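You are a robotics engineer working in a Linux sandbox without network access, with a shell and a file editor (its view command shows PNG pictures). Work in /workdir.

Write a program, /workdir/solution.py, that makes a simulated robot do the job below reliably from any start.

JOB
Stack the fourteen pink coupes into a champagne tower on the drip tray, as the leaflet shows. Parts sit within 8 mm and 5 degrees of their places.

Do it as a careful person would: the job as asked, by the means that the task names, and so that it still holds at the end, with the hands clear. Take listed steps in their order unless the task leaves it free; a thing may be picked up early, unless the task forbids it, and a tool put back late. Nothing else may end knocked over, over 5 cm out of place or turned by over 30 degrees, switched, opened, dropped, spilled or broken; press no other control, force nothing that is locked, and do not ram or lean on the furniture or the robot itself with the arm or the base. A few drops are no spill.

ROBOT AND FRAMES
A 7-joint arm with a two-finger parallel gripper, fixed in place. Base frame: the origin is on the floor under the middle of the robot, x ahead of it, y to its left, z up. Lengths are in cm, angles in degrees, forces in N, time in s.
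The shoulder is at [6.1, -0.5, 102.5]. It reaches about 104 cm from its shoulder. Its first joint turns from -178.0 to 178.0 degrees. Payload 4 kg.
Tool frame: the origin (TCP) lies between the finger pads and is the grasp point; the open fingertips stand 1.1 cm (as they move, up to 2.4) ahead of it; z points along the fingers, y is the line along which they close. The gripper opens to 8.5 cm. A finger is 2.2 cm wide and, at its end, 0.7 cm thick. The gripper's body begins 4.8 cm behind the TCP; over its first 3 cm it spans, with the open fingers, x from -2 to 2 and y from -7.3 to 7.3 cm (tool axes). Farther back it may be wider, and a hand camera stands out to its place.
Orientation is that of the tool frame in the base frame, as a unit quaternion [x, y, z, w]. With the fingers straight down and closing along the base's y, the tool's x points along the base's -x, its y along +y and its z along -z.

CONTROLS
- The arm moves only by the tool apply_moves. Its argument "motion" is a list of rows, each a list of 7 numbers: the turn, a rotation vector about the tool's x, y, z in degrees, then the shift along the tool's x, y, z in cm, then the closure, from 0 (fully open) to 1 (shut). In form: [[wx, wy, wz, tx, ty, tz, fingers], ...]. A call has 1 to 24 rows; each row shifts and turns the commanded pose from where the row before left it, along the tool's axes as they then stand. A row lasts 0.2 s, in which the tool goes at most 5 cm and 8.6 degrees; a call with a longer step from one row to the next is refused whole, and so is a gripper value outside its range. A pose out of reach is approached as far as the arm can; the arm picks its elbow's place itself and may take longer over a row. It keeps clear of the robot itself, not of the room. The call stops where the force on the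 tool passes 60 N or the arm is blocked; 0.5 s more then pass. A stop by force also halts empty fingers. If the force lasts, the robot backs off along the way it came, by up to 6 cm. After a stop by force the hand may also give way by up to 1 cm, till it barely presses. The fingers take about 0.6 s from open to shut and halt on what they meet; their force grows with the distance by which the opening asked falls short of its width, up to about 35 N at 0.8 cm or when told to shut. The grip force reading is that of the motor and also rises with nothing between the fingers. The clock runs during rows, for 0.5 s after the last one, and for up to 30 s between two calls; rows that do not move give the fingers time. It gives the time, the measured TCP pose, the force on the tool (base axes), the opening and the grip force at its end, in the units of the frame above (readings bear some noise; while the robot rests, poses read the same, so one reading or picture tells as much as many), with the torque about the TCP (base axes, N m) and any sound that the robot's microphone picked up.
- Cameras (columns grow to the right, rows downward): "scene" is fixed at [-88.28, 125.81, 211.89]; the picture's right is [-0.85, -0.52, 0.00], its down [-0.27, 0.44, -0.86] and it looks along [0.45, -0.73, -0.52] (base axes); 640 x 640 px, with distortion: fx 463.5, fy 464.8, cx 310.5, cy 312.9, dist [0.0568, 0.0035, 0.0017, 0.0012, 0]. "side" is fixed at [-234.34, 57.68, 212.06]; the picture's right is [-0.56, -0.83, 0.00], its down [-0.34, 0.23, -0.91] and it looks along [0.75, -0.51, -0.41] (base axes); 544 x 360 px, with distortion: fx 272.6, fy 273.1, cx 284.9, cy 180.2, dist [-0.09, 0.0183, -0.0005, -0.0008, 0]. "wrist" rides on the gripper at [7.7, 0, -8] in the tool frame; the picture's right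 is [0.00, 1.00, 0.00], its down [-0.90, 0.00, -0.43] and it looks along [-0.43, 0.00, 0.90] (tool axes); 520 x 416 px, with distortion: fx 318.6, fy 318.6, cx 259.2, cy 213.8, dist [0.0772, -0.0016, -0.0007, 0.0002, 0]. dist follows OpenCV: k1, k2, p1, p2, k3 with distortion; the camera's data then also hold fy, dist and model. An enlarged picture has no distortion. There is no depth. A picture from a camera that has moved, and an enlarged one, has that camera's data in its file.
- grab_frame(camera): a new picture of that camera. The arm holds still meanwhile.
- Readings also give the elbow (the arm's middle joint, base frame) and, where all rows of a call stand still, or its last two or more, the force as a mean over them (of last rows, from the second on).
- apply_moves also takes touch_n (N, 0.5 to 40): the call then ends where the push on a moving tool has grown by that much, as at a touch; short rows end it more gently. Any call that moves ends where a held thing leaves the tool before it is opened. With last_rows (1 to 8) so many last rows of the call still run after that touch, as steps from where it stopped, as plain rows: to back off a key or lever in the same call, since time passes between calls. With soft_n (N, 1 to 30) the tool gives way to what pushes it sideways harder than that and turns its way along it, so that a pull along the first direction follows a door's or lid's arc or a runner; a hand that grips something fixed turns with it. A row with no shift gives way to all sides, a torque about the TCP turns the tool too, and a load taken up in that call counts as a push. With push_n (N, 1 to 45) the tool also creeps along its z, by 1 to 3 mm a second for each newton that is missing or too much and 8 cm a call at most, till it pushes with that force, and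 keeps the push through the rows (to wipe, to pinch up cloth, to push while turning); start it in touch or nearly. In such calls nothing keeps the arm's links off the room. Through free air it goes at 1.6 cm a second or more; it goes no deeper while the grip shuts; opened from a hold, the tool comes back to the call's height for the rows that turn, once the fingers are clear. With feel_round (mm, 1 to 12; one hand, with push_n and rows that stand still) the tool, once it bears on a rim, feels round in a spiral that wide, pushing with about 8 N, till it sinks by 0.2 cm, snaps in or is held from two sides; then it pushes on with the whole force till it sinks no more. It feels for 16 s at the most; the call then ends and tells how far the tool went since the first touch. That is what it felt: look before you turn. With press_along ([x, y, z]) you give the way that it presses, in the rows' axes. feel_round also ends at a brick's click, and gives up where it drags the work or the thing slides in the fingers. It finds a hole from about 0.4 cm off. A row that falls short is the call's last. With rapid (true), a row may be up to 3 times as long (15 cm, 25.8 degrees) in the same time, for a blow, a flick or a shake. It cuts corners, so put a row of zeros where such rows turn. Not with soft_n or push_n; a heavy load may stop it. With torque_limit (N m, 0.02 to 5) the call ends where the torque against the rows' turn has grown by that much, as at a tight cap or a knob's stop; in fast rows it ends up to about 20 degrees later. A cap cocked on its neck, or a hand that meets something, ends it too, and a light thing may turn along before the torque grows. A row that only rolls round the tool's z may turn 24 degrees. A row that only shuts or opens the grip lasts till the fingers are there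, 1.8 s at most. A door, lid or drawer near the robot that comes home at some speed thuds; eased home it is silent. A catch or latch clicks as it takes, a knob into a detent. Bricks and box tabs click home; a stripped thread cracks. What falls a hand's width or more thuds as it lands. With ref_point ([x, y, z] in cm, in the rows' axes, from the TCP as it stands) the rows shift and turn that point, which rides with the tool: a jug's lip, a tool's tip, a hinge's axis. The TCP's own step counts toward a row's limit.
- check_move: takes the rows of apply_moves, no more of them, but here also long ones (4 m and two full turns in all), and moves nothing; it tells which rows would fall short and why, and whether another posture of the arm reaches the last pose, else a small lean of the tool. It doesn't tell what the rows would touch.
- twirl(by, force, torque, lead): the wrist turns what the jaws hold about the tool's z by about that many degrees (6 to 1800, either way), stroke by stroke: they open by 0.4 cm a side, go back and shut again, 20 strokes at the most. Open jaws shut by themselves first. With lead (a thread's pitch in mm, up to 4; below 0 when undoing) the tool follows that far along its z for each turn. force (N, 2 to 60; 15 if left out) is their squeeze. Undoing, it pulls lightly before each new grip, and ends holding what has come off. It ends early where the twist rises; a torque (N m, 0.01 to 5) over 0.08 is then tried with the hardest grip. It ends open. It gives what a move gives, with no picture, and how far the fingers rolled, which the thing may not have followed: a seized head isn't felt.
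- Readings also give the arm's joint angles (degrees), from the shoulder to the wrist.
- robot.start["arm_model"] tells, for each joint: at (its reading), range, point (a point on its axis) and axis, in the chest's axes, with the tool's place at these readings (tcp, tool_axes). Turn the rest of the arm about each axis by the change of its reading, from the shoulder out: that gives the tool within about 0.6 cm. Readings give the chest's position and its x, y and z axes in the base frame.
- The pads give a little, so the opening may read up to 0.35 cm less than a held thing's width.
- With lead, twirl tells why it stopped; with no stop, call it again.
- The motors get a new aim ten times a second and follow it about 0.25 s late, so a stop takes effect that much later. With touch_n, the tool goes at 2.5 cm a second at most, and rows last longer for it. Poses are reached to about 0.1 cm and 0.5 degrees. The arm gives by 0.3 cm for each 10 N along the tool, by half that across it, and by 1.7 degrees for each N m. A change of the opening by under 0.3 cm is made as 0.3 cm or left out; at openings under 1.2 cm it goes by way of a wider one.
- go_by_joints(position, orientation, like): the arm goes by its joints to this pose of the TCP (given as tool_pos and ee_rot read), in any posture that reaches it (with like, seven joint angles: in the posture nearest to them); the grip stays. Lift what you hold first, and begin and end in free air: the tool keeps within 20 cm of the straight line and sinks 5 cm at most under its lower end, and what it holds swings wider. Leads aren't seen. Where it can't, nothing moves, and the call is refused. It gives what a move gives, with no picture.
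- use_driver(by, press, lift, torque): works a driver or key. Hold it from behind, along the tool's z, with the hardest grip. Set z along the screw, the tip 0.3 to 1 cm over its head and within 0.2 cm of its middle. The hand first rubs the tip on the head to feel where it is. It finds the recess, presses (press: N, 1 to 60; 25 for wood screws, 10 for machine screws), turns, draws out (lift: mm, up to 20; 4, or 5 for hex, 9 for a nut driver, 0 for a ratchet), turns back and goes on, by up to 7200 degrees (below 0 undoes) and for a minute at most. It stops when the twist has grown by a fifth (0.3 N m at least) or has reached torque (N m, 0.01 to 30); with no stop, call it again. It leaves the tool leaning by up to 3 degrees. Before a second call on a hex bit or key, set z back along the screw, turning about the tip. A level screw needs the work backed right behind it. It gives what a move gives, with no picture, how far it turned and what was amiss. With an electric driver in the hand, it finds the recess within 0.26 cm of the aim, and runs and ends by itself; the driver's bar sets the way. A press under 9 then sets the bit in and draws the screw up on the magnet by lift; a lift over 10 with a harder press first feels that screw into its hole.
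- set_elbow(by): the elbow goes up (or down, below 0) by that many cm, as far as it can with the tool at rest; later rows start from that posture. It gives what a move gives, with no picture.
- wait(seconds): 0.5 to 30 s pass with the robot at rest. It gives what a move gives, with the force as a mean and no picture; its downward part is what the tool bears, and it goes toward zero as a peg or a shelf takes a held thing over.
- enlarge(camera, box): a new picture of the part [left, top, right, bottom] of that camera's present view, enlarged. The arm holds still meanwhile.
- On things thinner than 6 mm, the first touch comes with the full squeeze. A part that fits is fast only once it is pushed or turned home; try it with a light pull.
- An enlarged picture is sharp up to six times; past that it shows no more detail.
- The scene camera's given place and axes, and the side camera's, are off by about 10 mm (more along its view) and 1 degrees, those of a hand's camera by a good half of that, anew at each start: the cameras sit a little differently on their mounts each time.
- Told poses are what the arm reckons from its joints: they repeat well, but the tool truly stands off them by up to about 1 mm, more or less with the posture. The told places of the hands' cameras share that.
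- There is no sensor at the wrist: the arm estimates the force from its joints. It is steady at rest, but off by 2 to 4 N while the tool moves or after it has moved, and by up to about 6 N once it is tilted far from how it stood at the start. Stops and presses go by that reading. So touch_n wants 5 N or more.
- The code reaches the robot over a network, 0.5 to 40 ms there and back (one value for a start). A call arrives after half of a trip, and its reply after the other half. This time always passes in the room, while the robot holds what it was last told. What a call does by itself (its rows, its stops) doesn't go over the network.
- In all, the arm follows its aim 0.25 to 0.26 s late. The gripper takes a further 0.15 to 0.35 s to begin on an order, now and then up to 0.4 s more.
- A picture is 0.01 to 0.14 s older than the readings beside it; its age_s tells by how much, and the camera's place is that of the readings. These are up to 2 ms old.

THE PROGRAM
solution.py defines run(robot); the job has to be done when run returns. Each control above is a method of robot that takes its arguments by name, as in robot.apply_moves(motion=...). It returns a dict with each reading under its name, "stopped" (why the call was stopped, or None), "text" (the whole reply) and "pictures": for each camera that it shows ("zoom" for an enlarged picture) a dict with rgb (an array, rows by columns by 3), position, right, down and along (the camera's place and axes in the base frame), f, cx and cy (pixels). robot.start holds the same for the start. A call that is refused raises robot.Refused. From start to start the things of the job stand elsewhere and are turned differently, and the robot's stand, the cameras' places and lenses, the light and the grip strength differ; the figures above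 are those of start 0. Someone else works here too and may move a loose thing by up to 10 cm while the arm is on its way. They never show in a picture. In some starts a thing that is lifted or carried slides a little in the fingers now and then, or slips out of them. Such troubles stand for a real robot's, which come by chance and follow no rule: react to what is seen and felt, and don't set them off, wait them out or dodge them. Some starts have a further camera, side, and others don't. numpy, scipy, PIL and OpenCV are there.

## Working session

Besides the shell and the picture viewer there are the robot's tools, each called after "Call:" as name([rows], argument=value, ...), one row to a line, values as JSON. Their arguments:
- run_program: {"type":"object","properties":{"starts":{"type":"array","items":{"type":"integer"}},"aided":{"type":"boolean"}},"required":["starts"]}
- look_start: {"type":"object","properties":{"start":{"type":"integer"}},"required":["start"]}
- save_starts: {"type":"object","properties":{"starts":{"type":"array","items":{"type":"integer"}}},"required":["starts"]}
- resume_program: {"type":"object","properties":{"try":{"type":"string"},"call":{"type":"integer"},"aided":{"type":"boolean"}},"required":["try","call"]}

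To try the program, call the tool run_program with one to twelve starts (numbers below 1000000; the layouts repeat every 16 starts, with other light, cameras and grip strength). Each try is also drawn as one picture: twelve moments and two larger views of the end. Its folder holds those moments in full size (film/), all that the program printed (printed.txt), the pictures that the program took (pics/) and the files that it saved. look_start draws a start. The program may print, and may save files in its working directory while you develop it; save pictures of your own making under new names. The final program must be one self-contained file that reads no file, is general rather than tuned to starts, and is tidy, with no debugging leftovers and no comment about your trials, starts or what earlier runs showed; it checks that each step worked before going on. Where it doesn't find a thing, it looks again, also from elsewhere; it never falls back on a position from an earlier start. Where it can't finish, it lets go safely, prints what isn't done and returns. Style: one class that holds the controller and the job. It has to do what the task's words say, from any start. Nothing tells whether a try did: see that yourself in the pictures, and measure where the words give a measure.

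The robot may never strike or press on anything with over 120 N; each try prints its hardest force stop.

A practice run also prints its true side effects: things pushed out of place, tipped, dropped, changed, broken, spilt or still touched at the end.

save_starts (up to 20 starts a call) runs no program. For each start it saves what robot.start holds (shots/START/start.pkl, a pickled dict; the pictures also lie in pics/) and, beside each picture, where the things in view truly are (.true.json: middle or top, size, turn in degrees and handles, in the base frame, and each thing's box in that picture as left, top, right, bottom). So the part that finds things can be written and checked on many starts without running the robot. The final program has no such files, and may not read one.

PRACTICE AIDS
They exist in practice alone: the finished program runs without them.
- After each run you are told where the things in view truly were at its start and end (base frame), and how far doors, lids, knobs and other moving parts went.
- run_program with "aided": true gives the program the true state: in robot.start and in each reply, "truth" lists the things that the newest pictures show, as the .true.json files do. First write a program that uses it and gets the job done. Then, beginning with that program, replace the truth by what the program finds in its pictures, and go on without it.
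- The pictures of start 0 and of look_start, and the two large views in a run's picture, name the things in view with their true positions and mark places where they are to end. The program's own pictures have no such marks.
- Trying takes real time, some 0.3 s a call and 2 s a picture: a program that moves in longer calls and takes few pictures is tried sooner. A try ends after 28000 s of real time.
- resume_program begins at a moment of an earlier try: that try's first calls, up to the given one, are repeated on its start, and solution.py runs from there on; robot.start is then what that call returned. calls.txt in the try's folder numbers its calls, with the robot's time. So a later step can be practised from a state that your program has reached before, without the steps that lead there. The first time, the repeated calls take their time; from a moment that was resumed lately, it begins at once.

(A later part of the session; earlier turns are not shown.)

```bash
cd /workdir && sed -n 370,720p src/c_job.py; cat src/dev.py; cat ev.py
```

```text
        known = np.array(self.coupes + [rim for rim, _ in self.fallen] + [self.shoulder])
        new = np.linalg.norm(centres[:, None] - known, axis=2).min(1) > BOWL
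        rim, axis, score = search_rim(views, centres[new], axes[new])

        def pinkness(way):
            body = rim - 2.2 * way + 1.5 * spokes(way, 8)
            return sum(sample(view.pink, project(view, body[None])).mean() for view in views)
        if score > 0.4 and axis[2] > np.cos(np.radians(6)) and self.off_tray(rim) > FOOT:
            self.coupes.append(np.r_[rim[:2], self.table + HEIGHT])
        elif score > 0.4:
            self.fallen.append((rim, max((axis, -axis), key=pinkness)))

    def follow(self, view):
        """Updates the coupes on the table from a picture; one that was moved is the one that is missed."""
        found = [fit.centre for fit in self.circles(view, self.table + HEIGHT, RIM_LINE) if self.off_tray(fit.centre) > 0]
        missed = [c for c in self.loose() if not found or apart(found, c).min() > 1]
        for centre in found:
            known = [c for c in self.loose() if apart(c, centre) <= 1] or [c for c in missed if apart(c, centre) < 11.5]
            if known:
                coupe = min(known, key=lambda c: apart(c, centre) + 10 * (not inside(view, project(view, c), 40)))
                missed = [c for c in missed if c is not coupe]
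                coupe[:] = centre
        return missed

    def measure_held(self):
        """Finds how the coupe sits in the fingers now. It may have slid along the pads or swung between them."""
        view = self.look()
        centre, axis = self.place + self.axes @ self.held[0], self.axes @ self.held[1]
        pads = np.mgrid[-1.5:1.5:0.1, 0:1, -3.3:1.6:0.1].reshape(3, -1).T + self.held[0] * [0, 1, 0]

        def search(angle):
            swung = rotation(angle * self.axes[:, 1]) @ axis
            slid = search_rim([view], self.place + pads @ self.axes.T, np.tile(swung, (len(pads), 1)), False)[0]
            return fit_coupe(view, slid, swung)
        fit = fit_coupe(view, centre, axis)
        if fit.rim < 0.72 or fit.foot < 0.5 or np.linalg.norm(fit.centre - centre) > 0.35:
            fit = max(fit, search(0), key=lambda f: f.rim + f.foot + 0.1 * (f is fit))
        if fit.foot < 0.5 or fit.rim < 0.5:
            clear = [f for f in map(search, np.linspace(-0.9, 0.9, 12)) if f.foot > 0.6 and f.rim > max(0.65, fit.rim - 0.1)]
            fit = max(clear, key=lambda f: f.rim + f.foot, default=fit)
        if fit.rim > 0.5:
            self.held = self.axes.T @ (fit.centre - self.place), self.axes.T @ fit.axis
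        return view

    # ---- Planning

    @staticmethod
    def seat(lean):
        """Where a rim is to sit in the tool's frame: as deep in the fingers as that lean allows."""
        return np.array([np.clip(lean / 45, -0.45, 0.45), 0, -np.interp(abs(lean), (10, 34, 58, 70), (2.3, 1.8, 0.6, 0.3))])

    def room(self, points, others):
        """The least gap between points of the hand and the table, the tray and the obstacles."""
        gap = np.min(points[:, 2] - self.table - TRAY_EDGE * (np.abs(self.off_tray(points)) < 1.5))
        if not len(others):
            return gap
        beside = apart(points[:, None], np.array(others)) - BOWL
        above = points[:, None, 2] - np.array(others)[:, 2]
        return min(gap, np.where(above > 0, np.hypot(np.maximum(beside, 0), above), beside).min())

    def stance(self, rim, axis, lean, others):
        """The best axes for the hand round a rim at that lean, or None where it has no room or reach."""
        best, azimuth, frame = (0, None), self.azimuth(rim), swing(UP, axis)
        for yaw in azimuth + np.arange(-180, 180, 5):
            axes = frame @ attitude(yaw, lean)
            place = rim - axes @ self.seat(lean)
            turn, roll = abs(wrapped(bearing(axes[:, 1]) + 90 - azimuth)), abs(axes[2, 1])
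            if (turn <= WRIST_TURN and roll < 0.62 and axes[2, 2] < -0.35 and self.reaches(place, axes)
                    and self.reaches(place + max(self.carry_level() - rim[2], 4) * UP, axes)):
                room = self.room(place + HULL @ axes.T, others)
                merit = 1 + min(room, 1.5) - 0.002 * turn - roll
                if room > 0.4 and merit > best[0]:
                    best = merit, axes
        return best[1]

    def plan(self, coupe, targets, axis=UP, leans=LEANS, rest=UP):
        """The first lean with which the hand can take the coupe and put it on one of the targets."""
        others = self.obstacles(coupe)
        for lean in leans:
            take = self.stance(coupe, axis, lean, others)
            for target in targets if take is not None else ():
                give = self.stance(target, rest, lean, others)
                if give is not None:
                    return SimpleNamespace(coupe=coupe, axis=axis, lean=lean, take=take,
                                           target=target, rest=rest, give=give)
        return None

    def parking(self, coupe):
        """Free places on the table where coupes have stood before, the handiest first."""
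        others = self.obstacles(coupe) + [self.shoulder]
        free = [s for s in self.spots if self.off_tray(s) > 4.5 and apart(others, s).min() > 9.5]
        return sorted(free, key=lambda s: abs(apart(s, self.shoulder) - 58) + 0.1 * apart(s, coupe))

    def on_table(self, places):
        """Whether places lie within the part of the table that things were seen to stand on."""
        outline = cv2.convexHull(np.float32(np.array(self.spots + list(self.rings()))[:, :2]))
        return all(cv2.pointPolygonTest(outline, tuple(place[:2].tolist()), True) > -2 for place in places)

    def rescue(self, rim, axis):
        """A step that stands a fallen coupe up, or else one that lays it where and how that can be done."""
        spots, others = self.parking(rim)[:6], self.obstacles(rim)
        step = self.plan(rim, spots, axis)
        for spot, turn in product(spots, (60, -60, 90, -90, 120, -120)):
            rest = tilted(self.azimuth(spot) + turn, LYING)
            target = np.r_[spot[:2] + 0.5 * HEIGHT * rest[:2], self.table + BOWL]
            ends = np.array([target, target - HEIGHT * rest])
            free = self.on_table(ends) and self.off_tray(ends).min() > BOWL and all(apart(ends, o).min() > 9 for o in others)
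            if step is None and free and any(self.stance(target, rest, lean, others) is not None for lean in LEANS[5:8]):
                step = self.plan(rim, [target], axis, LYING_LEANS, rest)
        return step

    def target_in(self, index, coupe):
        """The slot, shifted a little where a neighbour stands too close, in a list; none if something is in the way."""
        slot, others = self.slots()[index], self.obstacles(coupe)
        target = slot.copy()
        for other in others * 2:
            if abs(other[2] - slot[2]) < 2 and 6 < apart(other, target) < PITCH - 0.15:
                target[:2] = other[:2] + (PITCH - 0.15) * unit((target - other)[:2])
        target = slot + (target - slot) * min(1, 0.25 / max(apart(target, slot), 1e-6))
        blocked = any(other[2] > slot[2] - HEIGHT + 2 and apart(other, target) < 2 * BOWL - 0.4 for other in others)
        return [] if blocked else [target]

    def slot_of(self, coupe):
        misses = np.linalg.norm(self.slots() - coupe, axis=1)
        return misses.argmin(), misses.min()

    def review(self):
        """The empty slots, and the coupes on the tray that sit in none."""
        filled, astray = set(), []
        for coupe in self.coupes:
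            slot, miss = self.slot_of(coupe)
            if miss < (SEATED_BELOW if self.borne_by(coupe) else SEATED):
                filled.add(slot)
            elif self.off_tray(coupe) <= 0:
                astray.append(coupe)
        return [slot for slot in range(COUNT) if slot not in filled], astray

    def choices(self):
        """Steps that would bring the tower on, the best first; None for each that can't be done."""
        for rim, axis in self.fallen:
            yield self.rescue(rim, axis)
        empty, astray = self.review()
        if astray:
            sore = max(astray, key=lambda c: c[2])
            if not self.borne_by(sore):
                yield self.plan(sore, self.target_in(empty[0], sore) if empty else [])
                yield self.plan(sore, self.parking(sore))
        else:
            sore = self.slots()[empty[0]]
            # Far coupes need a leaning hand, so they go first, while the tray has room for it.
            loose = sorted(self.loose(), key=lambda c: (sum(apart(m, c) < 2 for m in self.misses), -apart(c, self.shoulder)))
            targets = self.target_in(empty[0], None)
            for coupe in loose:
                yield self.plan(coupe, targets)
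            for coupe in loose:
                yield self.plan(coupe, [spot for spot in self.parking(coupe)[:4] if self.plan(spot, targets)])
        # What stands higher up and in the way is taken down.
        for coupe in sorted(self.coupes, key=lambda c: apart(c, sore)):
            if coupe[2] > sore[2] + 2 and not self.borne_by(coupe):
                yield self.plan(coupe, self.parking(coupe))

    # ---- Handling

    def pick(self, step):
        """Grips the coupe. Tells whether it did; if it has moved, its new place is noted instead."""
        coupe, axis, axes = step.coupe, step.axis, step.take
        back = unit(UP - axes[2, 1] * axes[:, 1])
        planned, reach = coupe.copy(), axes @ self.seat(step.lean)
        self.untwist()
        for height, leeway in ((13, 1.0), (5, 0.35)):
            self.fly(coupe - reach + height * back, axes)
            view = self.look()
            if axis is not UP:
                fit = fit_circle(view, coupe, axis, RIM_LINE, (0.3, 0.3, 0.1, 0.03, 0.03, 0))
                if fit.share < 0.3:
                    raise self.Upset("a fallen coupe has rolled on")
            else:
                if height > 5 and self.off_tray(coupe) > 0:
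                    self.follow(view)
                fit = self.shows(view, coupe, RIM_LINE)
                if not fit or fit.share < 0.65 * fit.seen or apart(fit.centre, planned) > leeway:
                    self.find_again(coupe)
                    return False
            coupe[:] = planned = fit.centre
            if self.room(coupe - reach + HULL @ axes.T, self.obstacles(coupe)) < 0.25:
                return False
        self.move(coupe - reach + 4.2 * back, axes)
        if self.move(coupe - reach, axes, 0.5, touch=8) and self.place[2] > (coupe - reach)[2] + 0.4:
            self.move(coupe - reach + 6 * back, axes)
            return False
        self.fingers(SHUT_ON_BOWL)
        if not BOWL_WIDTHS[0] < self.reading["grip_width"] < BOWL_WIDTHS[1]:
            raise self.Upset("the fingers missed a bowl")
        self.held = self.axes.T @ (coupe - self.place) * [1, axis is UP, 1], self.axes.T @ axis
        self.coupes, self.fallen = self.without(coupe), [f for f in self.fallen if f[0] is not coupe]
        return True

    def find_again(self, coupe):
        """Looks from higher up for a coupe that is not where it was, until it stands still."""
        if self.off_tray(coupe) > 0:
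            view = self.look_at(coupe, 32)
            for _ in range(8):
                missed = self.follow(view)
                if any(c is coupe for c in missed):
                    break
                before = coupe.copy()
                self.wait(0.6)
                view = self.look()
                fit = self.shows(view, before, RIM_LINE)
                if fit and apart(fit.centre, before) < 0.1:
                    return
        raise self.Upset("a coupe is not where it was")

    def pose_for(self, rim, axes, rest=UP):
        """The tool's pose, near those axes, in which the held coupe has that place and axis."""
        axes = swing(axes @ self.held[1], rest) @ axes
        return rim - axes @ self.held[0], axes

    def lay_down(self, rim, axes, rest):
        """Lowers the held coupe on its side by touch, lets go and looks where it has come to rest."""
        place, axes = self.pose_for(rim, axes, rest)
        self.move(place + 2 * UP, axes, 1.0)
        self.move(place - 0.6 * UP, axes, 0.25, touch=5)
        self.held = None
        self.fingers(OPEN)
        self.move(self.aim[0] + 8 * unit(UP - axes[2, 1] * axes[:, 1]), None, 1.2)
        self.find_fallen(rim - 2 * rest)

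    def set_down(self, rim, axes):
        """Lowers the held coupe by touch, lets go once it stands as it should, and checks it from above."""
        for attempt in range(5):
            place, axes = self.pose_for(rim, axes)
            self.move(np.r_[place[:2], max(self.aim[0][2], place[2] + 1)], axes, 1.0)
            if self.aim[0][2] < place[2] + 1.2 or not self.move(place + 0.9 * UP, axes, 0.5, touch=8):
                self.move(place - 0.4 * UP, axes, 0.2, touch=5)
            self.measure_held()
            centre, axis = self.place + self.axes @ self.held[0], self.axes @ self.held[1]
            down = centre[2] - rim[2] < 0.35 + 0.1 * attempt
            if down and max(apart(centre, rim), apart(centre - HEIGHT * axis, rim)) < 0.22 + 0.08 * attempt:
                break
            self.move(self.place + 1.5 * UP, None, 0.6)
            self.measure_held()
        else:
            raise self.Upset("a coupe would not stand in its place")
        self.held = None
        self.fingers(OPEN)
        coupe = rim.copy()
        self.coupes.append(coupe)
        self.move(self.aim[0] + 4.5 * UP, None, 1.2)
        return coupe

    def check(self, coupe):
        """Measures a coupe that was just set down, and those round it."""
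        self.move(self.aim[0] + 8 * UP, None, 3.0)
        view = self.look()
        centre = self.rim_near(view, coupe)
        if centre is None:
            view = self.look_at(coupe, 28)
            centre = self.rim_near(view, coupe)
        if centre is None:
            raise self.Upset("a coupe does not stand where it was set")
        coupe[:] = centre
        for other in self.without(coupe):
            fit = self.shows(view, other, RIM_LINE) if abs(other[2] - coupe[2]) < 1 and apart(other, coupe) < 13 else None
            if fit and fit.share > 0.6 and apart(fit.centre, other) > 0.3:
                other[:] = fit.centre

    def put(self, rim, axes, rest):
        """Carries the held coupe over that place and puts it down there."""
        self.fly(*self.pose_for(np.r_[rim[:2], max(self.carry_level(), rim[2] + 4)], axes, rest))
        if rest is not UP:
            return self.lay_down(rim, axes, rest)
        view = self.measure_held()
        if self.off_tray(rim) < 0 and not self.tray_stays(view):
            raise self.Upset("the tray is not where it was")
        self.check(self.set_down(rim, axes))

    def carry_out(self, step):
        """Takes one coupe to its target. If it slides badly on being lifted, it is set back for a new grip."""
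        self.misses.append(step.coupe.copy())
        if not self.pick(step):
            return
        self.misses.pop()
        self.step, gripped = step, self.held
        self.move(self.aim[0] + max(self.carry_level() - step.coupe[2], 4) * UP, None, 1.2)
        self.measure_held()
        slid = np.linalg.norm(self.held[0] - gripped[0]) > 1.5 or self.held[1] @ gripped[1] < np.cos(np.radians(7))
        if slid and step.axis is UP:
            self.put(step.coupe, step.take, UP)
        else:
            self.put(step.target, step.give, step.rest)

    def clear_hand(self):
        """Puts a held coupe back where it came from, and opens the fingers."""
        if self.held:
            self.put(self.step.coupe, self.step.take, self.step.axis)
        self.fingers(OPEN)

    def withdraw(self):
        """Lowers what is still held until it touches, lets go and lifts the hand clear."""
        with suppress(self.Upset, self.robot.Refused):
            if self.held:
                self.move(np.r_[self.place[:2], self.table + BOWL - 1], None, 0.5, touch=6)
        with suppress(self.Upset, self.robot.Refused):
            self.held = None
            self.fingers(OPEN)
            self.ready()

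    # ---- The job

    def build(self):
        """Works from what was seen until the tower is whole."""
        if self.tray is None:
            raise self.Upset("the tray was not found")
        for _ in range(4 * COUNT):
            if self.review() == ([], []):
                self.read_tower()
                if self.review() == ([], []):
                    return
                raise self.Upset("the tower is not as it was built")
            step = next(filter(None, self.choices()), None)
            if step is None:
                raise self.Upset("no coupe can be brought to the next place")
            self.carry_out(step)
        raise self.Upset("the coupes will not stay in their places")

    def run(self):
        """Builds the tower. After an upset it goes on from what it then sees, for as long as that gets it further."""
        setbacks, fewest = 0, COUNT
        while setbacks < PATIENCE:
            try:
                self.clear_hand()
                self.take_stock()
                self.build()
                print("The tower of fourteen coupes stands.")
                return
            except (self.Upset, self.robot.Refused) as trouble:
                print(f"Setback: {trouble}.")
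            missing = COUNT if self.tray is None else len(self.review()[0])
            setbacks, fewest = (1, missing) if missing < fewest else (setbacks + 1, fewest)
        self.withdraw()
        print(f"Not done: {missing} of the tower's places are not seen to be filled; {len(self.fallen)} coupes lie fallen.")


def run(robot):
    ChampagneTower(robot).run()


# ---------------- practice harness (not part of the final program)
import pickle, time, traceback
np.set_printoptions(precision=2, suppress=True, linewidth=200)
_f = open('dbg.txt', 'w')
def dbg(*a): print(*a, file=_f, flush=True)
class Spy:
    def __init__(s, robot):
        s.r = robot; s.start = robot.start; s.Refused = robot.Refused; s.n = 0; s.log = []; s.truth = robot.start.get('truth'); s.job = None
    def __getattr__(s, name):
        def call(**kw):
            r = getattr(s.r, name)(**kw); s.n += 1
            s.truth = r.get('truth', s.truth)
            if name == 'grab_frame':
                j = s.job
                s.log.append(dict(tag=[f.name for f in traceback.extract_stack()][-4:-2], n=s.n, truth=s.truth, p=j.place, R=j.axes, mount=j.mount, held=j.held, table=j.table, tray=j.tray, coupes=[c.copy() for c in j.coupes],
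                                  cam={k: v for k, v in r['pictures']['wrist'].items() if k != 'rgb'}))
            elif 'tool_pos' in r:
                dbg('      #%d' % s.n, name[:5], 't', r['time'], r['tool_pos'], 'q', np.round(r['joint angles']).astype(int), 'F', r['ft_force'], 'w', r['grip_width'], r['gripper_force'], (r['stopped'] or '')[:60], [l for l in r['text'].split('\n') if 'sound' in l or 'short' in l or 'heard' in l] or '')
            else: dbg('      #%d' % s.n, name, r['text'][:300])
            return r
        return call
class Dev(ChampagneTower):
    def calibrate(s, views):
        super().calibrate(views); dbg('CALIB', s.mount[:3], np.degrees(s.mount[3:]), 'table %.2f' % s.table, s.tray)
    def read_table(s, views):
        r = super().read_table(views); dbg('STOCK', r, len(views), len(s.coupes), np.array(s.coupes).round(1).tolist()); return r
    def read_tower(s):
        super().read_tower(); dbg('TOWER', [(int(k), round(float(m), 2)) for k, m in (s.slot_of(c) for c in s.coupes if s.off_tray(c) < 0)])
    def carry_out(s, step):
        dbg('=== step', step.coupe, '->', step.target, 'slot', s.slot_of(step.target)[0], 'lean', step.lean, 'axis', step.axis, step.rest, 'roll %.2f' % step.take[2, 1], 'turns', [round(wrapped(bearing(a[:, 1]) + 90 - s.azimuth(p))) for a, p in ((step.take, step.coupe), (step.give, step.target))])
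        super().carry_out(step)
    def pick(s, step):
        r = super().pick(step)
        if not r: dbg('NOPICK', step.coupe)
        else: s.g0 = s.held
        return r
    def measure_held(s):
        b = s.held; v = super().measure_held(); a = s.axes @ s.held[1]
        f = fit_circle(v, s.place + s.axes @ s.held[0], a, RIM_LINE, (0,) * 6, (0.7,))
        d = s.held[0] - s.g0[0]
        dbg('   HELD' + (' UNSEEN' if s.held is b else '') + (' SLID' if np.linalg.norm(s.held[0] - b[0]) > .35 else ''), d, 'tilt', np.degrees(a[:2]), 'rim', s.place + s.axes @ s.held[0], 'share %.2f/%.2f foot %.2f' % (f.share, f.seen, fit_foot(v, f.centre, a, .005)[1]))
        return v
    def check(s, coupe):
        super().check(coupe); k, m = s.slot_of(coupe); dbg('   PLACED', k, coupe - s.slots()[k])
    def find_again(s, coupe):
        dbg('FINDAGAIN', coupe); super().find_again(coupe)
    def strays(s, views):
        r = super().strays(views); dbg('STRAYS', r.round(0).tolist()); return r
    def find_fallen(s, near):
        n = len(s.fallen); super().find_fallen(near)
        dbg('LYING', near, s.fallen[n:], [(r - 4.9 * a, np.degrees(np.arccos(a[2]))) for r, a in s.fallen[n:]], [(t['centre'], t['tilt']) for t in s.robot.truth or [] if apart(t['centre'], near) < 8])
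    def clear_hand(s):
        dbg('CLEAR'); super().clear_hand()
    def build(s):
        try: super().build()
        except s.Upset as e:
            dbg('UPSET', e); raise
def run(robot):
    spy = Spy(robot); spy.job = Dev(spy)
    try: spy.job.run()
    finally:
        pickle.dump(spy.log, open('log.pkl', 'wb')); dbg('cpu', time.process_time())
"""ev.py: paste-free summary of the newest runs from dbg.txt"""
import sys,glob,re,numpy as np
for run in sorted(glob.glob('runs/%03d_*'%int(sys.argv[1]))):
    T=open(run+'/dbg.txt').read().split('\n')
    P=[np.array(re.findall(r'-?\d+\.\d*',l),float) for l in T if 'PLACED' in l]
    print(run,'steps',sum('=== step' in l for l in T),'placed max %.2f'%max([np.hypot(*p[:2]) for p in P]+[0]),'leans',[int(l.split('lean')[1].split()[0]) for l in T if '=== step' in l], [l for l in T if l.startswith('cpu')])
    for l in T:
        if any(k in l for k in ('SLID','UNSEEN','NOPICK','FINDAGAIN','UPSET','TOWER','left the','STOCK False','LYING')) or ('sound' in l): print('    ',l[:230])
```

Call:
run_program(starts=[44,45,46,47,48,49,50,51,52,53,54,55])

```text
start 44: the program ran to its end; ended at 965 s after 549 calls; force stops 0; side effects: none; picture: runs/023_start44/film.png
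truly, at the start (base frame, cm): drip tray middle [48.0, -0.4, 74.8], turned 90.0 degrees; champagne coupe middle [37.6, 22.8, 78.9], turned 77.0 degrees; champagne coupe middle [49.7, 20.2, 78.9], turned 95.0 degrees; champagne coupe middle [62.0, 27.0, 78.9], turned 143.0 degrees; champagne coupe middle [39.6, 35.2, 78.9], turned 88.0 degrees; champagne coupe middle [49.8, 32.2, 78.9], turned 86.0 degrees; champagne coupe middle [36.4, 51.7, 78.9], turned -83.0 degrees; champagne coupe middle [65.9, 47.3, 78.9], turned 81.0 degrees; champagne coupe middle [37.8, -21.3, 78.9], turned 90.0 degrees; champagne coupe middle [55.7, -21.7, 78.9], turned 94.0 degrees; champagne coupe middle [68.9, -22.0, 78.9], turned -108.0 degrees; champagne coupe middle [41.1, -36.4, 78.9], turned 91.0 degrees; champagne coupe middle [53.6, -36.3, 78.9], turned 25.0 degrees; champagne coupe middle [68.8, -38.4, 78.9], turned -159.0 degrees; champagne coupe middle [53.3, -51.5, 78.9], turned 77.0 degrees
truly, at the end (base frame, cm): drip tray middle [48.0, -0.4, 74.8], turned 90.0 degrees; champagne coupe middle [43.9, -4.5, 89.2], turned -2.0 degrees; champagne coupe middle [43.8, 3.8, 89.2], turned 75.0 degrees; champagne coupe middle [39.7, 8.0, 79.4], turned 136.0 degrees; champagne coupe middle [52.3, -4.6, 89.2], turned -23.0 degrees; champagne coupe middle [39.6, -0.3, 79.4], turned 93.0 degrees; champagne coupe middle [48.0, -8.8, 79.4], turned 171.0 degrees; champagne coupe middle [56.2, 8.0, 79.4], turned 52.0 degrees; champagne coupe middle [48.1, -0.3, 99.0], turned 123.0 degrees; champagne coupe middle [39.6, -8.8, 79.4], turned 73.0 degrees; champagne coupe middle [56.5, -8.9, 79.4], turned -147.0 degrees; champagne coupe middle [52.2, 3.8, 89.2], turned 140.0 degrees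; champagne coupe middle [48.0, 8.0, 79.4], turned 15.0 degrees; champagne coupe middle [56.4, -0.4, 79.4], turned -64.0 degrees; champagne coupe middle [48.0, -0.4, 79.4], turned 50.0 degrees
Setback: a coupe slipped out of the fingers.
Setback: a coupe slipped out of the fingers.
Setback: the arm fell short of a pose.
Setback: the arm fell short of a pose.
The tower of fourteen coupes stands.

start 45: the program ran to its end; ended at 554 s after 323 calls; force stops 0; side effects: none; picture: runs/023_start45/film.png
truly, at the start (base frame, cm): drip tray middle [48.1, 27.7, 74.8], turned -48.0 degrees; champagne coupe middle [21.4, 31.9, 78.9], turned 130.0 degrees; champagne coupe middle [30.2, 40.6, 78.9], turned 140.0 degrees; champagne coupe middle [41.1, 53.1, 78.9], turned 131.0 degrees; champagne coupe middle [12.7, 41.1, 78.9], turned -18.0 degrees; champagne coupe middle [21.1, 49.9, 78.9], turned 151.0 degrees; champagne coupe middle [23.4, 69.1, 78.9], turned -81.0 degrees; champagne coupe middle [8.4, 60.5, 78.9], turned -165.0 degrees; champagne coupe middle [52.9, 1.0, 78.9], turned -42.0 degrees; champagne coupe middle [64.4, 7.0, 78.9], turned -132.0 degrees; champagne coupe middle [73.5, 20.9, 78.9], turned 115.0 degrees; champagne coupe middle [58.6, -9.0, 78.9], turned 127.0 degrees; champagne coupe middle [69.5, -18.5, 78.9], turned 34.0 degrees; champagne coupe middle [81.1, 7.5, 78.9], turned -150.0 degrees; champagne coupe middle [79.1, -8.4, 78.9], turned -44.0 degrees
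truly, at the end (base frame, cm): drip tray middle [48.1, 27.7, 74.8], turned -48.0 degrees; champagne coupe middle [48.2, 27.8, 99.0], turned 99.0 degrees; champagne coupe middle [54.0, 27.4, 89.2], turned 60.0 degrees; champagne coupe middle [53.7, 21.5, 79.4], turned 69.0 degrees; champagne coupe middle [47.8, 21.8, 89.2], turned -102.0 degrees; champagne coupe middle [48.5, 33.7, 89.2], turned 115.0 degrees; champagne coupe middle [60.0, 27.0, 79.4], turned 179.0 degrees; champagne coupe middle [36.3, 28.6, 79.4], turned 150.0 degrees; champagne coupe middle [42.2, 28.2, 89.2], turned -5.0 degrees; champagne coupe middle [41.9, 22.2, 79.4], turned -142.0 degrees; champagne coupe middle [42.5, 34.2, 79.4], turned 141.0 degrees; champagne coupe middle [47.4, 15.8, 79.4], turned 133.0 degrees; champagne coupe middle [48.2, 27.8, 79.4], turned 49.0 degrees; champagne coupe middle [48.8, 39.7, 79.4], turned -112.0 degrees; champagne coupe middle [54.2, 33.4, 79.4], turned -62.0 degrees
The tower of fourteen coupes stands.

start 46: the program ran to its end; ended at 561 s after 320 calls; force stops 0; side effects: none; picture: runs/023_start46/film.png
truly, at the start (base frame, cm): drip tray middle [46.0, 26.3, 74.8], turned -45.0 degrees; champagne coupe middle [25.8, 34.8, 78.9], turned 135.0 degrees; champagne coupe middle [33.6, 43.5, 78.9], turned 135.0 degrees; champagne coupe middle [38.2, 55.8, 78.9], turned -172.0 degrees; champagne coupe middle [16.1, 44.0, 78.9], turned -46.0 degrees; champagne coupe middle [25.3, 50.3, 78.9], turned 147.0 degrees; champagne coupe middle [23.9, 70.0, 78.9], turned -79.0 degrees; champagne coupe middle [16.2, 58.4, 78.9], turned 49.0 degrees; champagne coupe middle [56.2, 5.6, 78.9], turned 120.0 degrees; champagne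 coupe middle [69.7, 17.0, 78.9], turned 154.0 degrees; champagne coupe middle [72.5, 32.8, 78.9], turned -76.0 degrees; champagne coupe middle [77.0, -16.7, 78.9], turned -22.0 degrees; champagne coupe middle [67.3, -6.3, 78.9], turned 95.0 degrees; champagne coupe middle [88.1, 13.6, 78.9], turned -90.0 degrees; champagne coupe middle [76.1, 5.4, 78.9], turned -4.0 degrees
truly, at the end (base frame, cm): drip tray middle [46.0, 26.3, 74.8], turned -45.0 degrees; champagne coupe middle [46.1, 26.5, 99.0], turned 93.0 degrees; champagne coupe middle [52.0, 26.2, 89.2], turned 57.0 degrees; champagne coupe middle [34.3, 26.5, 79.4], turned 172.0 degrees; champagne coupe middle [46.2, 20.4, 89.2], turned -126.0 degrees; champagne coupe middle [46.1, 32.4, 89.2], turned 97.0 degrees; champagne coupe middle [40.1, 32.4, 79.4], turned -112.0 degrees; champagne coupe middle [46.1, 14.5, 79.4], turned -32.0 degrees; champagne coupe middle [40.1, 26.4, 89.2], turned 151.0 degrees; champagne coupe middle [52.1, 20.3, 79.4], turned 138.0 degrees; champagne coupe middle [52.0, 32.4, 79.4], turned -128.0 degrees; champagne coupe middle [57.8, 26.5, 79.4], turned -37.0 degrees; champagne coupe middle [40.2, 20.4, 79.4], turned 105.0 degrees; champagne coupe middle [46.0, 38.4, 79.4], turned -60.0 degrees; champagne coupe middle [46.2, 26.3, 79.4], turned 75.0 degrees
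The tower of fourteen coupes stands.

start 47: the program ran to its end; ended at 553 s after 325 calls; force stops 0; side effects: none; picture: runs/023_start47/film.png
truly, at the start (base frame, cm): drip tray middle [52.0, -5.6, 74.8], turned -93.0 degrees; champagne coupe middle [36.3, 18.4, 78.9], turned 87.0 degrees; champagne coupe middle [48.7, 17.2, 78.9], turned -15.0 degrees; champagne coupe middle [62.6, 21.7, 78.9], turned 25.0 degrees; champagne coupe middle [37.6, 32.1, 78.9], turned 109.0 degrees; champagne coupe middle [49.5, 28.3, 78.9], turned 89.0 degrees; champagne coupe middle [57.2, 43.9, 78.9], turned 50.0 degrees; champagne coupe middle [43.8, 43.9, 78.9], turned 177.0 degrees; champagne coupe middle [36.6, -28.5, 78.9], turned 94.0 degrees; champagne coupe middle [52.0, -27.9, 78.9], turned 11.0 degrees; champagne coupe middle [65.9, -29.1, 78.9], turned 69.0 degrees; champagne coupe middle [37.2, -39.9, 78.9], turned 85.0 degrees; champagne coupe middle [66.4, -42.9, 78.9], turned 62.0 degrees; champagne coupe middle [53.1, -38.8, 78.9], turned 10.0 degrees; champagne coupe middle [37.8, -55.2, 78.9], turned 179.0 degrees; leaflet middle [85.2, -33.4, 87.3], turned -85.0 degrees
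truly, at the end (base frame, cm): drip tray middle [52.0, -5.6, 74.8], turned -93.0 degrees; champagne coupe middle [52.0, -5.6, 99.0], turned 48.0 degrees; champagne coupe middle [56.1, -10.1, 89.2], turned -103.0 degrees; champagne coupe middle [51.6, -14.0, 79.4], turned 41.0 degrees; champagne coupe middle [48.2, -1.1, 89.2], turned 67.0 degrees; champagne coupe middle [43.2, -13.5, 79.4], turned 3.0 degrees; champagne coupe middle [60.4, -6.1, 79.4], turned -58.0 degrees; champagne coupe middle [44.3, 3.2, 79.4], turned 133.0 degrees; champagne coupe middle [47.6, -9.5, 89.2], turned 89.0 degrees; champagne coupe middle [43.7, -5.1, 79.4], turned -5.0 degrees; champagne coupe middle [59.9, -14.4, 79.4], turned 29.0 degrees; champagne coupe middle [56.6, -1.7, 89.2], turned 134.0 degrees; champagne coupe middle [60.8, 2.2, 79.4], turned 100.0 degrees; champagne coupe middle [52.0, -5.5, 79.4], turned -2.0 degrees; champagne coupe middle [52.6, 2.8, 79.4], turned -118.0 degrees
The tower of fourteen coupes stands.

start 48: the program ran to its end; ended at 551 s after 319 calls; force stops 0; side effects: none; picture: runs/023_start48/film.png
truly, at the start (base frame, cm): drip tray middle [45.6, 24.4, 74.8], turned -45.0 degrees; champagne coupe middle [21.7, 30.8, 78.9], turned 143.0 degrees; champagne coupe middle [28.2, 42.2, 78.9], turned 129.0 degrees; champagne coupe middle [40.0, 47.7, 78.9], turned 143.0 degrees; champagne coupe middle [12.3, 43.7, 78.9], turned 100.0 degrees; champagne coupe middle [0.0, 56.8, 78.9], turned -8.0 degrees; champagne coupe middle [42.2, 62.9, 78.9], turned 106.0 degrees; champagne coupe middle [28.7, 58.5, 78.9], turned 21.0 degrees; champagne coupe middle [80.3, -5.9, 78.9], turned -116.0 degrees; champagne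 coupe middle [63.2, 10.2, 78.9], turned 134.0 degrees; champagne coupe middle [70.0, 33.7, 78.9], turned -61.0 degrees; champagne coupe middle [52.3, 0.1, 78.9], turned -27.0 degrees; champagne coupe middle [68.4, 1.1, 78.9], turned 48.0 degrees; champagne coupe middle [75.9, 19.4, 78.9], turned 130.0 degrees; champagne coupe middle [70.6, -14.9, 78.9], turned -163.0 degrees
truly, at the end (base frame, cm): drip tray middle [45.6, 24.4, 74.8], turned -45.0 degrees; champagne coupe middle [45.7, 24.6, 99.0], turned 111.0 degrees; champagne coupe middle [51.7, 24.3, 89.2], turned 45.0 degrees; champagne coupe middle [39.7, 18.6, 79.4], turned 87.0 degrees; champagne coupe middle [45.6, 18.5, 89.2], turned 17.0 degrees; champagne coupe middle [45.7, 30.3, 89.2], turned -68.0 degrees; champagne coupe middle [51.6, 30.5, 79.4], turned 19.0 degrees; champagne coupe middle [51.5, 18.5, 79.4], turned -51.0 degrees; champagne coupe middle [45.6, 36.4, 79.4], turned -69.0 degrees; champagne coupe middle [45.6, 12.6, 79.4], turned 122.0 degrees; champagne coupe middle [39.7, 30.4, 79.4], turned -47.0 degrees; champagne coupe middle [39.7, 24.4, 89.2], turned 9.0 degrees; champagne coupe middle [33.8, 24.5, 79.4], turned 98.0 degrees; champagne coupe middle [57.5, 24.5, 79.4], turned 89.0 degrees; champagne coupe middle [45.8, 24.5, 79.4], turned -148.0 degrees
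The tower of fourteen coupes stands.

start 49: the program ran to its end; ended at 580 s after 332 calls; force stops 0; side effects: none; picture: runs/023_start49/film.png
truly, at the start (base frame, cm): drip tray middle [38.5, 38.5, 74.8], turned -45.0 degrees; champagne coupe middle [11.6, 48.2, 78.9], turned -22.0 degrees; champagne coupe middle [25.7, 55.2, 78.9], turned 141.0 degrees; champagne coupe middle [49.9, 62.5, 78.9], turned 136.0 degrees; champagne coupe middle [10.3, 62.9, 78.9], turned -40.0 degrees; champagne coupe middle [14.4, 78.4, 78.9], turned -101.0 degrees; champagne coupe middle [33.1, 63.0, 78.9], turned 130.0 degrees; champagne coupe middle [-1.4, 67.6, 78.9], turned -83.0 degrees; champagne coupe middle [54.0, 22.8, 78.9], turned -175.0 degrees; champagne coupe middle [55.3, 51.5, 78.9], turned 56.0 degrees; champagne coupe middle [70.8, 31.0, 78.9], turned 90.0 degrees; champagne coupe middle [70.9, 2.8, 78.9], turned -83.0 degrees; champagne coupe middle [66.8, 15.9, 78.9], turned 147.0 degrees; champagne coupe middle [44.8, 14.0, 78.9], turned -42.0 degrees; champagne coupe middle [54.3, 6.2, 78.9], turned -35.0 degrees
truly, at the end (base frame, cm): drip tray middle [38.5, 38.5, 74.8], turned -45.0 degrees; champagne coupe middle [38.6, 32.7, 89.2], turned -105.0 degrees; champagne coupe middle [38.6, 44.5, 89.2], turned 125.0 degrees; champagne coupe middle [44.5, 44.3, 79.4], turned -175.0 degrees; champagne coupe middle [32.6, 32.6, 79.4], turned -36.0 degrees; champagne coupe middle [38.6, 50.3, 79.4], turned -128.0 degrees; champagne coupe middle [38.6, 38.6, 79.4], turned 153.0 degrees; champagne coupe middle [44.5, 32.5, 79.4], turned -89.0 degrees; champagne coupe middle [44.5, 38.4, 89.2], turned 141.0 degrees; champagne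 coupe middle [32.7, 44.5, 79.4], turned 70.0 degrees; champagne coupe middle [50.4, 38.6, 79.4], turned 40.0 degrees; champagne coupe middle [26.7, 38.6, 79.4], turned -23.0 degrees; champagne coupe middle [38.6, 26.6, 79.4], turned 132.0 degrees; champagne coupe middle [38.6, 38.5, 99.0], turned -12.0 degrees; champagne coupe middle [32.6, 38.6, 89.2], turned 13.0 degrees
The tower of fourteen coupes stands.

start 50: the program ran to its end; ended at 558 s after 317 calls; force stops 0; side effects: none; picture: runs/023_start50/film.png
truly, at the start (base frame, cm): drip tray middle [43.6, -15.4, 74.8], turned -90.0 degrees; champagne coupe middle [33.6, 4.9, 78.9], turned 94.0 degrees; champagne coupe middle [44.7, 7.5, 78.9], turned 87.0 degrees; champagne coupe middle [66.5, -0.2, 78.9], turned 92.0 degrees; champagne coupe middle [32.7, 16.8, 78.9], turned 58.0 degrees; champagne coupe middle [46.2, 18.5, 78.9], turned -109.0 degrees; champagne coupe middle [61.8, 26.7, 78.9], turned -65.0 degrees; champagne coupe middle [41.2, 33.4, 78.9], turned -9.0 degrees; champagne coupe middle [31.2, -36.7, 78.9], turned 89.0 degrees; champagne coupe middle [46.2, -37.2, 78.9], turned 97.0 degrees; champagne coupe middle [57.9, -41.4, 78.9], turned 108.0 degrees; champagne coupe middle [27.0, -47.6, 78.9], turned 175.0 degrees; champagne coupe middle [37.7, -47.9, 78.9], turned 171.0 degrees; champagne coupe middle [51.2, -60.4, 78.9], turned 151.0 degrees; champagne coupe middle [37.5, -59.3, 78.9], turned -6.0 degrees
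truly, at the end (base frame, cm): drip tray middle [43.6, -15.4, 74.8], turned -90.0 degrees; champagne coupe middle [43.8, -15.5, 99.0], turned 37.0 degrees; champagne coupe middle [39.6, -11.3, 89.2], turned 57.0 degrees; champagne coupe middle [43.7, -15.4, 79.4], turned 45.0 degrees; champagne coupe middle [39.7, -19.8, 89.2], turned -20.0 degrees; champagne coupe middle [47.9, -19.8, 89.2], turned 160.0 degrees; champagne coupe middle [43.8, -7.0, 79.4], turned -102.0 degrees; champagne coupe middle [35.3, -23.9, 79.4], turned -96.0 degrees; champagne coupe middle [48.0, -11.2, 89.2], turned 129.0 degrees; champagne coupe middle [35.4, -7.1, 79.4], turned 126.0 degrees; champagne coupe middle [52.1, -23.8, 79.4], turned 84.0 degrees; champagne coupe middle [35.4, -15.5, 79.4], turned -161.0 degrees; champagne coupe middle [43.7, -23.9, 79.4], turned -180.0 degrees; champagne coupe middle [52.2, -7.0, 79.4], turned -165.0 degrees; champagne coupe middle [52.2, -15.5, 79.4], turned -7.0 degrees
The tower of fourteen coupes stands.

start 51: the program ran to its end; ended at 576 s after 341 calls; force stops 0; side effects: none; picture: runs/023_start51/film.png
truly, at the start (base frame, cm): drip tray middle [44.4, 20.9, 74.8], turned -45.0 degrees; champagne coupe middle [23.4, 28.8, 78.9], turned -131.0 degrees; champagne coupe middle [30.6, 40.3, 78.9], turned 125.0 degrees; champagne coupe middle [52.4, 50.7, 78.9], turned 96.0 degrees; champagne coupe middle [14.7, 59.6, 78.9], turned -85.0 degrees; champagne coupe middle [21.0, 47.5, 78.9], turned 129.0 degrees; champagne coupe middle [43.2, 67.8, 78.9], turned 56.0 degrees; champagne coupe middle [7.5, 44.3, 78.9], turned 145.0 degrees; champagne coupe middle [54.0, 0.8, 78.9], turned 135.0 degrees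; champagne coupe middle [62.7, 10.4, 78.9], turned 132.0 degrees; champagne coupe middle [68.6, 26.9, 78.9], turned 125.0 degrees; champagne coupe middle [60.4, -10.4, 78.9], turned -7.0 degrees; champagne coupe middle [72.2, 3.0, 78.9], turned 117.0 degrees; champagne coupe middle [81.5, 12.7, 78.9], turned -32.0 degrees; champagne coupe middle [84.4, -9.3, 78.9], turned 8.0 degrees
truly, at the end (base frame, cm): drip tray middle [44.4, 20.9, 74.8], turned -45.0 degrees; champagne coupe middle [44.4, 20.9, 99.0], turned 179.0 degrees; champagne coupe middle [38.5, 21.0, 89.2], turned 99.0 degrees; champagne coupe middle [38.4, 26.8, 79.4], turned 88.0 degrees; champagne coupe middle [32.6, 21.0, 79.4], turned -127.0 degrees; champagne coupe middle [44.4, 26.9, 89.2], turned 85.0 degrees; champagne coupe middle [50.3, 26.9, 79.4], turned -28.0 degrees; champagne coupe middle [44.4, 15.0, 89.2], turned 58.0 degrees; champagne coupe middle [50.4, 20.8, 89.2], turned 115.0 degrees; champagne coupe middle [38.4, 15.0, 79.4], turned 126.0 degrees; champagne coupe middle [44.4, 21.0, 79.4], turned -168.0 degrees; champagne coupe middle [44.3, 9.0, 79.4], turned 2.0 degrees; champagne coupe middle [50.3, 14.9, 79.4], turned 113.0 degrees; champagne coupe middle [56.2, 20.9, 79.4], turned -64.0 degrees; champagne coupe middle [44.5, 32.8, 79.4], turned 55.0 degrees
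The tower of fourteen coupes stands.

start 52: the program ran to its end; ended at 563 s after 330 calls; force stops 0; side effects: none; picture: runs/023_start52/film.png
truly, at the start (base frame, cm): drip tray middle [38.5, 31.5, 74.8], turned -45.0 degrees; champagne coupe middle [14.9, 40.7, 78.9], turned -40.0 degrees; champagne coupe middle [23.8, 45.8, 78.9], turned 138.0 degrees; champagne coupe middle [31.8, 54.8, 78.9], turned 142.0 degrees; champagne coupe middle [-3.7, 54.8, 78.9], turned 42.0 degrees; champagne coupe middle [16.2, 54.2, 78.9], turned 54.0 degrees; champagne coupe middle [28.6, 70.7, 78.9], turned 69.0 degrees; champagne coupe middle [4.4, 67.1, 78.9], turned -88.0 degrees; champagne coupe middle [46.3, 7.1, 78.9], turned -26.0 degrees; champagne coupe middle [55.7, 16.3, 78.9], turned 151.0 degrees; champagne coupe middle [68.9, 26.3, 78.9], turned -122.0 degrees; champagne coupe middle [54.6, -1.3, 78.9], turned 137.0 degrees; champagne coupe middle [62.0, 5.2, 78.9], turned 135.0 degrees; champagne coupe middle [77.3, 9.9, 78.9], turned -41.0 degrees; champagne coupe middle [64.5, -11.0, 78.9], turned -122.0 degrees
truly, at the end (base frame, cm): drip tray middle [38.5, 31.5, 74.8], turned -45.0 degrees; champagne coupe middle [38.5, 25.5, 89.2], turned -119.0 degrees; champagne coupe middle [44.6, 31.4, 89.2], turned 48.0 degrees; champagne coupe middle [38.7, 31.5, 79.4], turned 76.0 degrees; champagne coupe middle [32.7, 25.7, 79.4], turned -60.0 degrees; champagne coupe middle [38.6, 19.7, 79.4], turned -24.0 degrees; champagne coupe middle [38.4, 43.2, 79.4], turned 49.0 degrees; champagne coupe middle [32.5, 37.2, 79.4], turned -111.0 degrees; champagne coupe middle [38.5, 31.5, 99.0], turned 8.0 degrees; champagne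 coupe middle [38.5, 37.4, 89.2], turned -178.0 degrees; champagne coupe middle [50.5, 31.5, 79.4], turned -169.0 degrees; champagne coupe middle [32.7, 31.5, 89.2], turned -172.0 degrees; champagne coupe middle [26.7, 31.4, 79.4], turned -174.0 degrees; champagne coupe middle [44.5, 37.2, 79.4], turned 57.0 degrees; champagne coupe middle [44.7, 25.5, 79.4], turned -113.0 degrees
The tower of fourteen coupes stands.

start 53: the program ran to its end; ended at 556 s after 323 calls; force stops 0; side effects: none; picture: runs/023_start53/film.png
truly, at the start (base frame, cm): drip tray middle [45.6, 31.5, 74.8], turned -45.0 degrees; champagne coupe middle [21.0, 40.1, 78.9], turned 135.0 degrees; champagne coupe middle [18.1, 67.5, 78.9], turned -140.0 degrees; champagne coupe middle [34.9, 51.5, 78.9], turned 17.0 degrees; champagne coupe middle [14.4, 48.5, 78.9], turned 132.0 degrees; champagne coupe middle [28.2, 61.5, 78.9], turned 134.0 degrees; champagne coupe middle [36.4, 69.8, 78.9], turned -54.0 degrees; champagne coupe middle [6.9, 60.0, 78.9], turned -65.0 degrees; champagne coupe middle [52.9, 8.0, 78.9], turned -53.0 degrees; champagne coupe middle [63.8, 19.8, 78.9], turned 150.0 degrees; champagne coupe middle [77.4, 26.3, 78.9], turned 135.0 degrees; champagne coupe middle [60.7, 0.7, 78.9], turned 133.0 degrees; champagne coupe middle [71.2, 8.5, 78.9], turned 143.0 degrees; champagne coupe middle [83.2, 13.4, 78.9], turned 61.0 degrees; champagne coupe middle [72.5, -11.1, 78.9], turned -75.0 degrees
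truly, at the end (base frame, cm): drip tray middle [45.6, 31.5, 74.8], turned -45.0 degrees; champagne coupe middle [45.7, 31.5, 99.0], turned 104.0 degrees; champagne coupe middle [39.7, 37.4, 79.4], turned 176.0 degrees; champagne coupe middle [45.6, 37.5, 89.2], turned -1.0 degrees; champagne coupe middle [39.8, 31.6, 89.2], turned 91.0 degrees; champagne coupe middle [33.8, 31.6, 79.4], turned 112.0 degrees; champagne coupe middle [51.4, 37.5, 79.4], turned -146.0 degrees; champagne coupe middle [45.7, 19.7, 79.4], turned -153.0 degrees; champagne coupe middle [45.7, 25.6, 89.2], turned -65.0 degrees; champagne coupe middle [39.8, 25.6, 79.4], turned 129.0 degrees; champagne coupe middle [57.5, 31.6, 79.4], turned 90.0 degrees; champagne coupe middle [51.5, 31.5, 89.2], turned 113.0 degrees; champagne coupe middle [45.8, 31.5, 79.4], turned 134.0 degrees; champagne coupe middle [45.6, 43.2, 79.4], turned 95.0 degrees; champagne coupe middle [51.5, 25.4, 79.4], turned 24.0 degrees
The tower of fourteen coupes stands.

start 54: the program ran to its end; ended at 598 s after 347 calls; force stops 0; side effects: none; picture: runs/023_start54/film.png
truly, at the start (base frame, cm): drip tray middle [36.9, 35.8, 74.8], turned -48.0 degrees; champagne coupe middle [13.6, 42.0, 78.9], turned -48.0 degrees; champagne coupe middle [19.4, 50.6, 78.9], turned 135.0 degrees; champagne coupe middle [29.6, 62.9, 78.9], turned -79.0 degrees; champagne coupe middle [2.8, 51.8, 78.9], turned 135.0 degrees; champagne coupe middle [11.3, 57.0, 78.9], turned 135.0 degrees; champagne coupe middle [29.2, 82.0, 78.9], turned 14.0 degrees; champagne coupe middle [3.2, 67.4, 78.9], turned 128.0 degrees; champagne coupe middle [42.9, 11.0, 78.9], turned 137.0 degrees; champagne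 coupe middle [52.2, 17.5, 78.9], turned 135.0 degrees
truly, at the end (base frame, cm): drip tray middle [36.9, 35.8, 74.8], turned -48.0 degrees; champagne coupe middle [36.7, 29.9, 89.2], turned -44.0 degrees; champagne coupe middle [36.5, 24.1, 79.4], turned 62.0 degrees; champagne coupe middle [31.4, 42.1, 79.4], turned -90.0 degrees; champagne coupe middle [42.7, 35.5, 89.2], turned 146.0 degrees; champagne coupe middle [25.2, 36.5, 79.4], turned -174.0 degrees; champagne coupe middle [37.6, 47.7, 79.4], turned -5.0 degrees; champagne coupe middle [48.8, 35.2, 79.4], turned 135.0 degrees; champagne coupe middle [37.0, 35.9, 99.0], turned 170.0 degrees; champagne coupe middle [31.1, 36.2, 89.2], turned 169.0 degrees; champagne coupe middle [36.9, 35.8, 79.4], turned -173.0 degrees; champagne coupe middle [37.4, 41.8, 89.2], turned -170.0 degrees; champagne coupe middle [42.8, 29.7, 79.4], turned -178.0 degrees; champagne coupe middle [43.2, 41.4, 79.4], turned 142.0 degrees; champagne coupe middle [30.6, 30.3, 79.4], turned -50.0 degrees
The tower of fourteen coupes stands.

start 55: the program ran to its end; ended at 569 s after 324 calls; force stops 0; side effects: none; picture: runs/023_start55/film.png
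truly, at the start (base frame, cm): drip tray middle [47.2, -10.4, 74.8], turned -86.0 degrees; champagne coupe middle [31.0, 11.3, 78.9], turned 87.0 degrees; champagne coupe middle [47.5, 12.1, 78.9], turned -99.0 degrees; champagne coupe middle [64.8, 13.7, 78.9], turned 79.0 degrees; champagne coupe middle [33.9, 27.4, 78.9], turned 71.0 degrees; champagne coupe middle [45.5, 23.5, 78.9], turned 93.0 degrees; champagne coupe middle [63.3, 27.8, 78.9], turned -128.0 degrees; champagne coupe middle [49.2, 36.3, 78.9], turned 170.0 degrees; champagne coupe middle [33.0, -31.7, 78.9], turned 89.0 degrees; champagne coupe middle [44.7, -33.4, 78.9], turned 96.0 degrees; champagne coupe middle [57.6, -33.3, 78.9], turned 51.0 degrees; champagne coupe middle [33.1, -46.7, 78.9], turned 98.0 degrees; champagne coupe middle [45.6, -48.8, 78.9], turned -89.0 degrees; champagne coupe middle [60.3, -48.8, 78.9], turned -81.0 degrees; champagne coupe middle [43.0, -64.0, 78.9], turned 3.0 degrees
truly, at the end (base frame, cm): drip tray middle [47.2, -10.4, 74.8], turned -86.0 degrees; champagne coupe middle [47.3, -10.4, 99.0], turned 48.0 degrees; champagne coupe middle [51.7, -14.3, 89.2], turned -172.0 degrees; champagne coupe middle [47.9, -18.8, 79.4], turned 27.0 degrees; champagne coupe middle [43.4, -14.9, 89.2], turned -16.0 degrees; champagne coupe middle [51.2, -5.8, 89.2], turned 44.0 degrees; champagne coupe middle [56.3, -18.3, 79.4], turned 146.0 degrees; champagne coupe middle [38.4, -2.5, 79.4], turned 125.0 degrees; champagne coupe middle [42.7, -6.5, 89.2], turned 128.0 degrees; champagne coupe middle [39.4, -19.3, 79.4], turned 96.0 degrees; champagne coupe middle [47.3, -10.4, 79.4], turned 44.0 degrees; champagne coupe middle [38.9, -10.9, 79.4], turned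 120.0 degrees; champagne coupe middle [46.6, -1.9, 79.4], turned -41.0 degrees; champagne coupe middle [55.6, -9.7, 79.4], turned -106.0 degrees; champagne coupe middle [55.1, -1.3, 79.4], turned 62.0 degrees
The tower of fourteen coupes stands.
```

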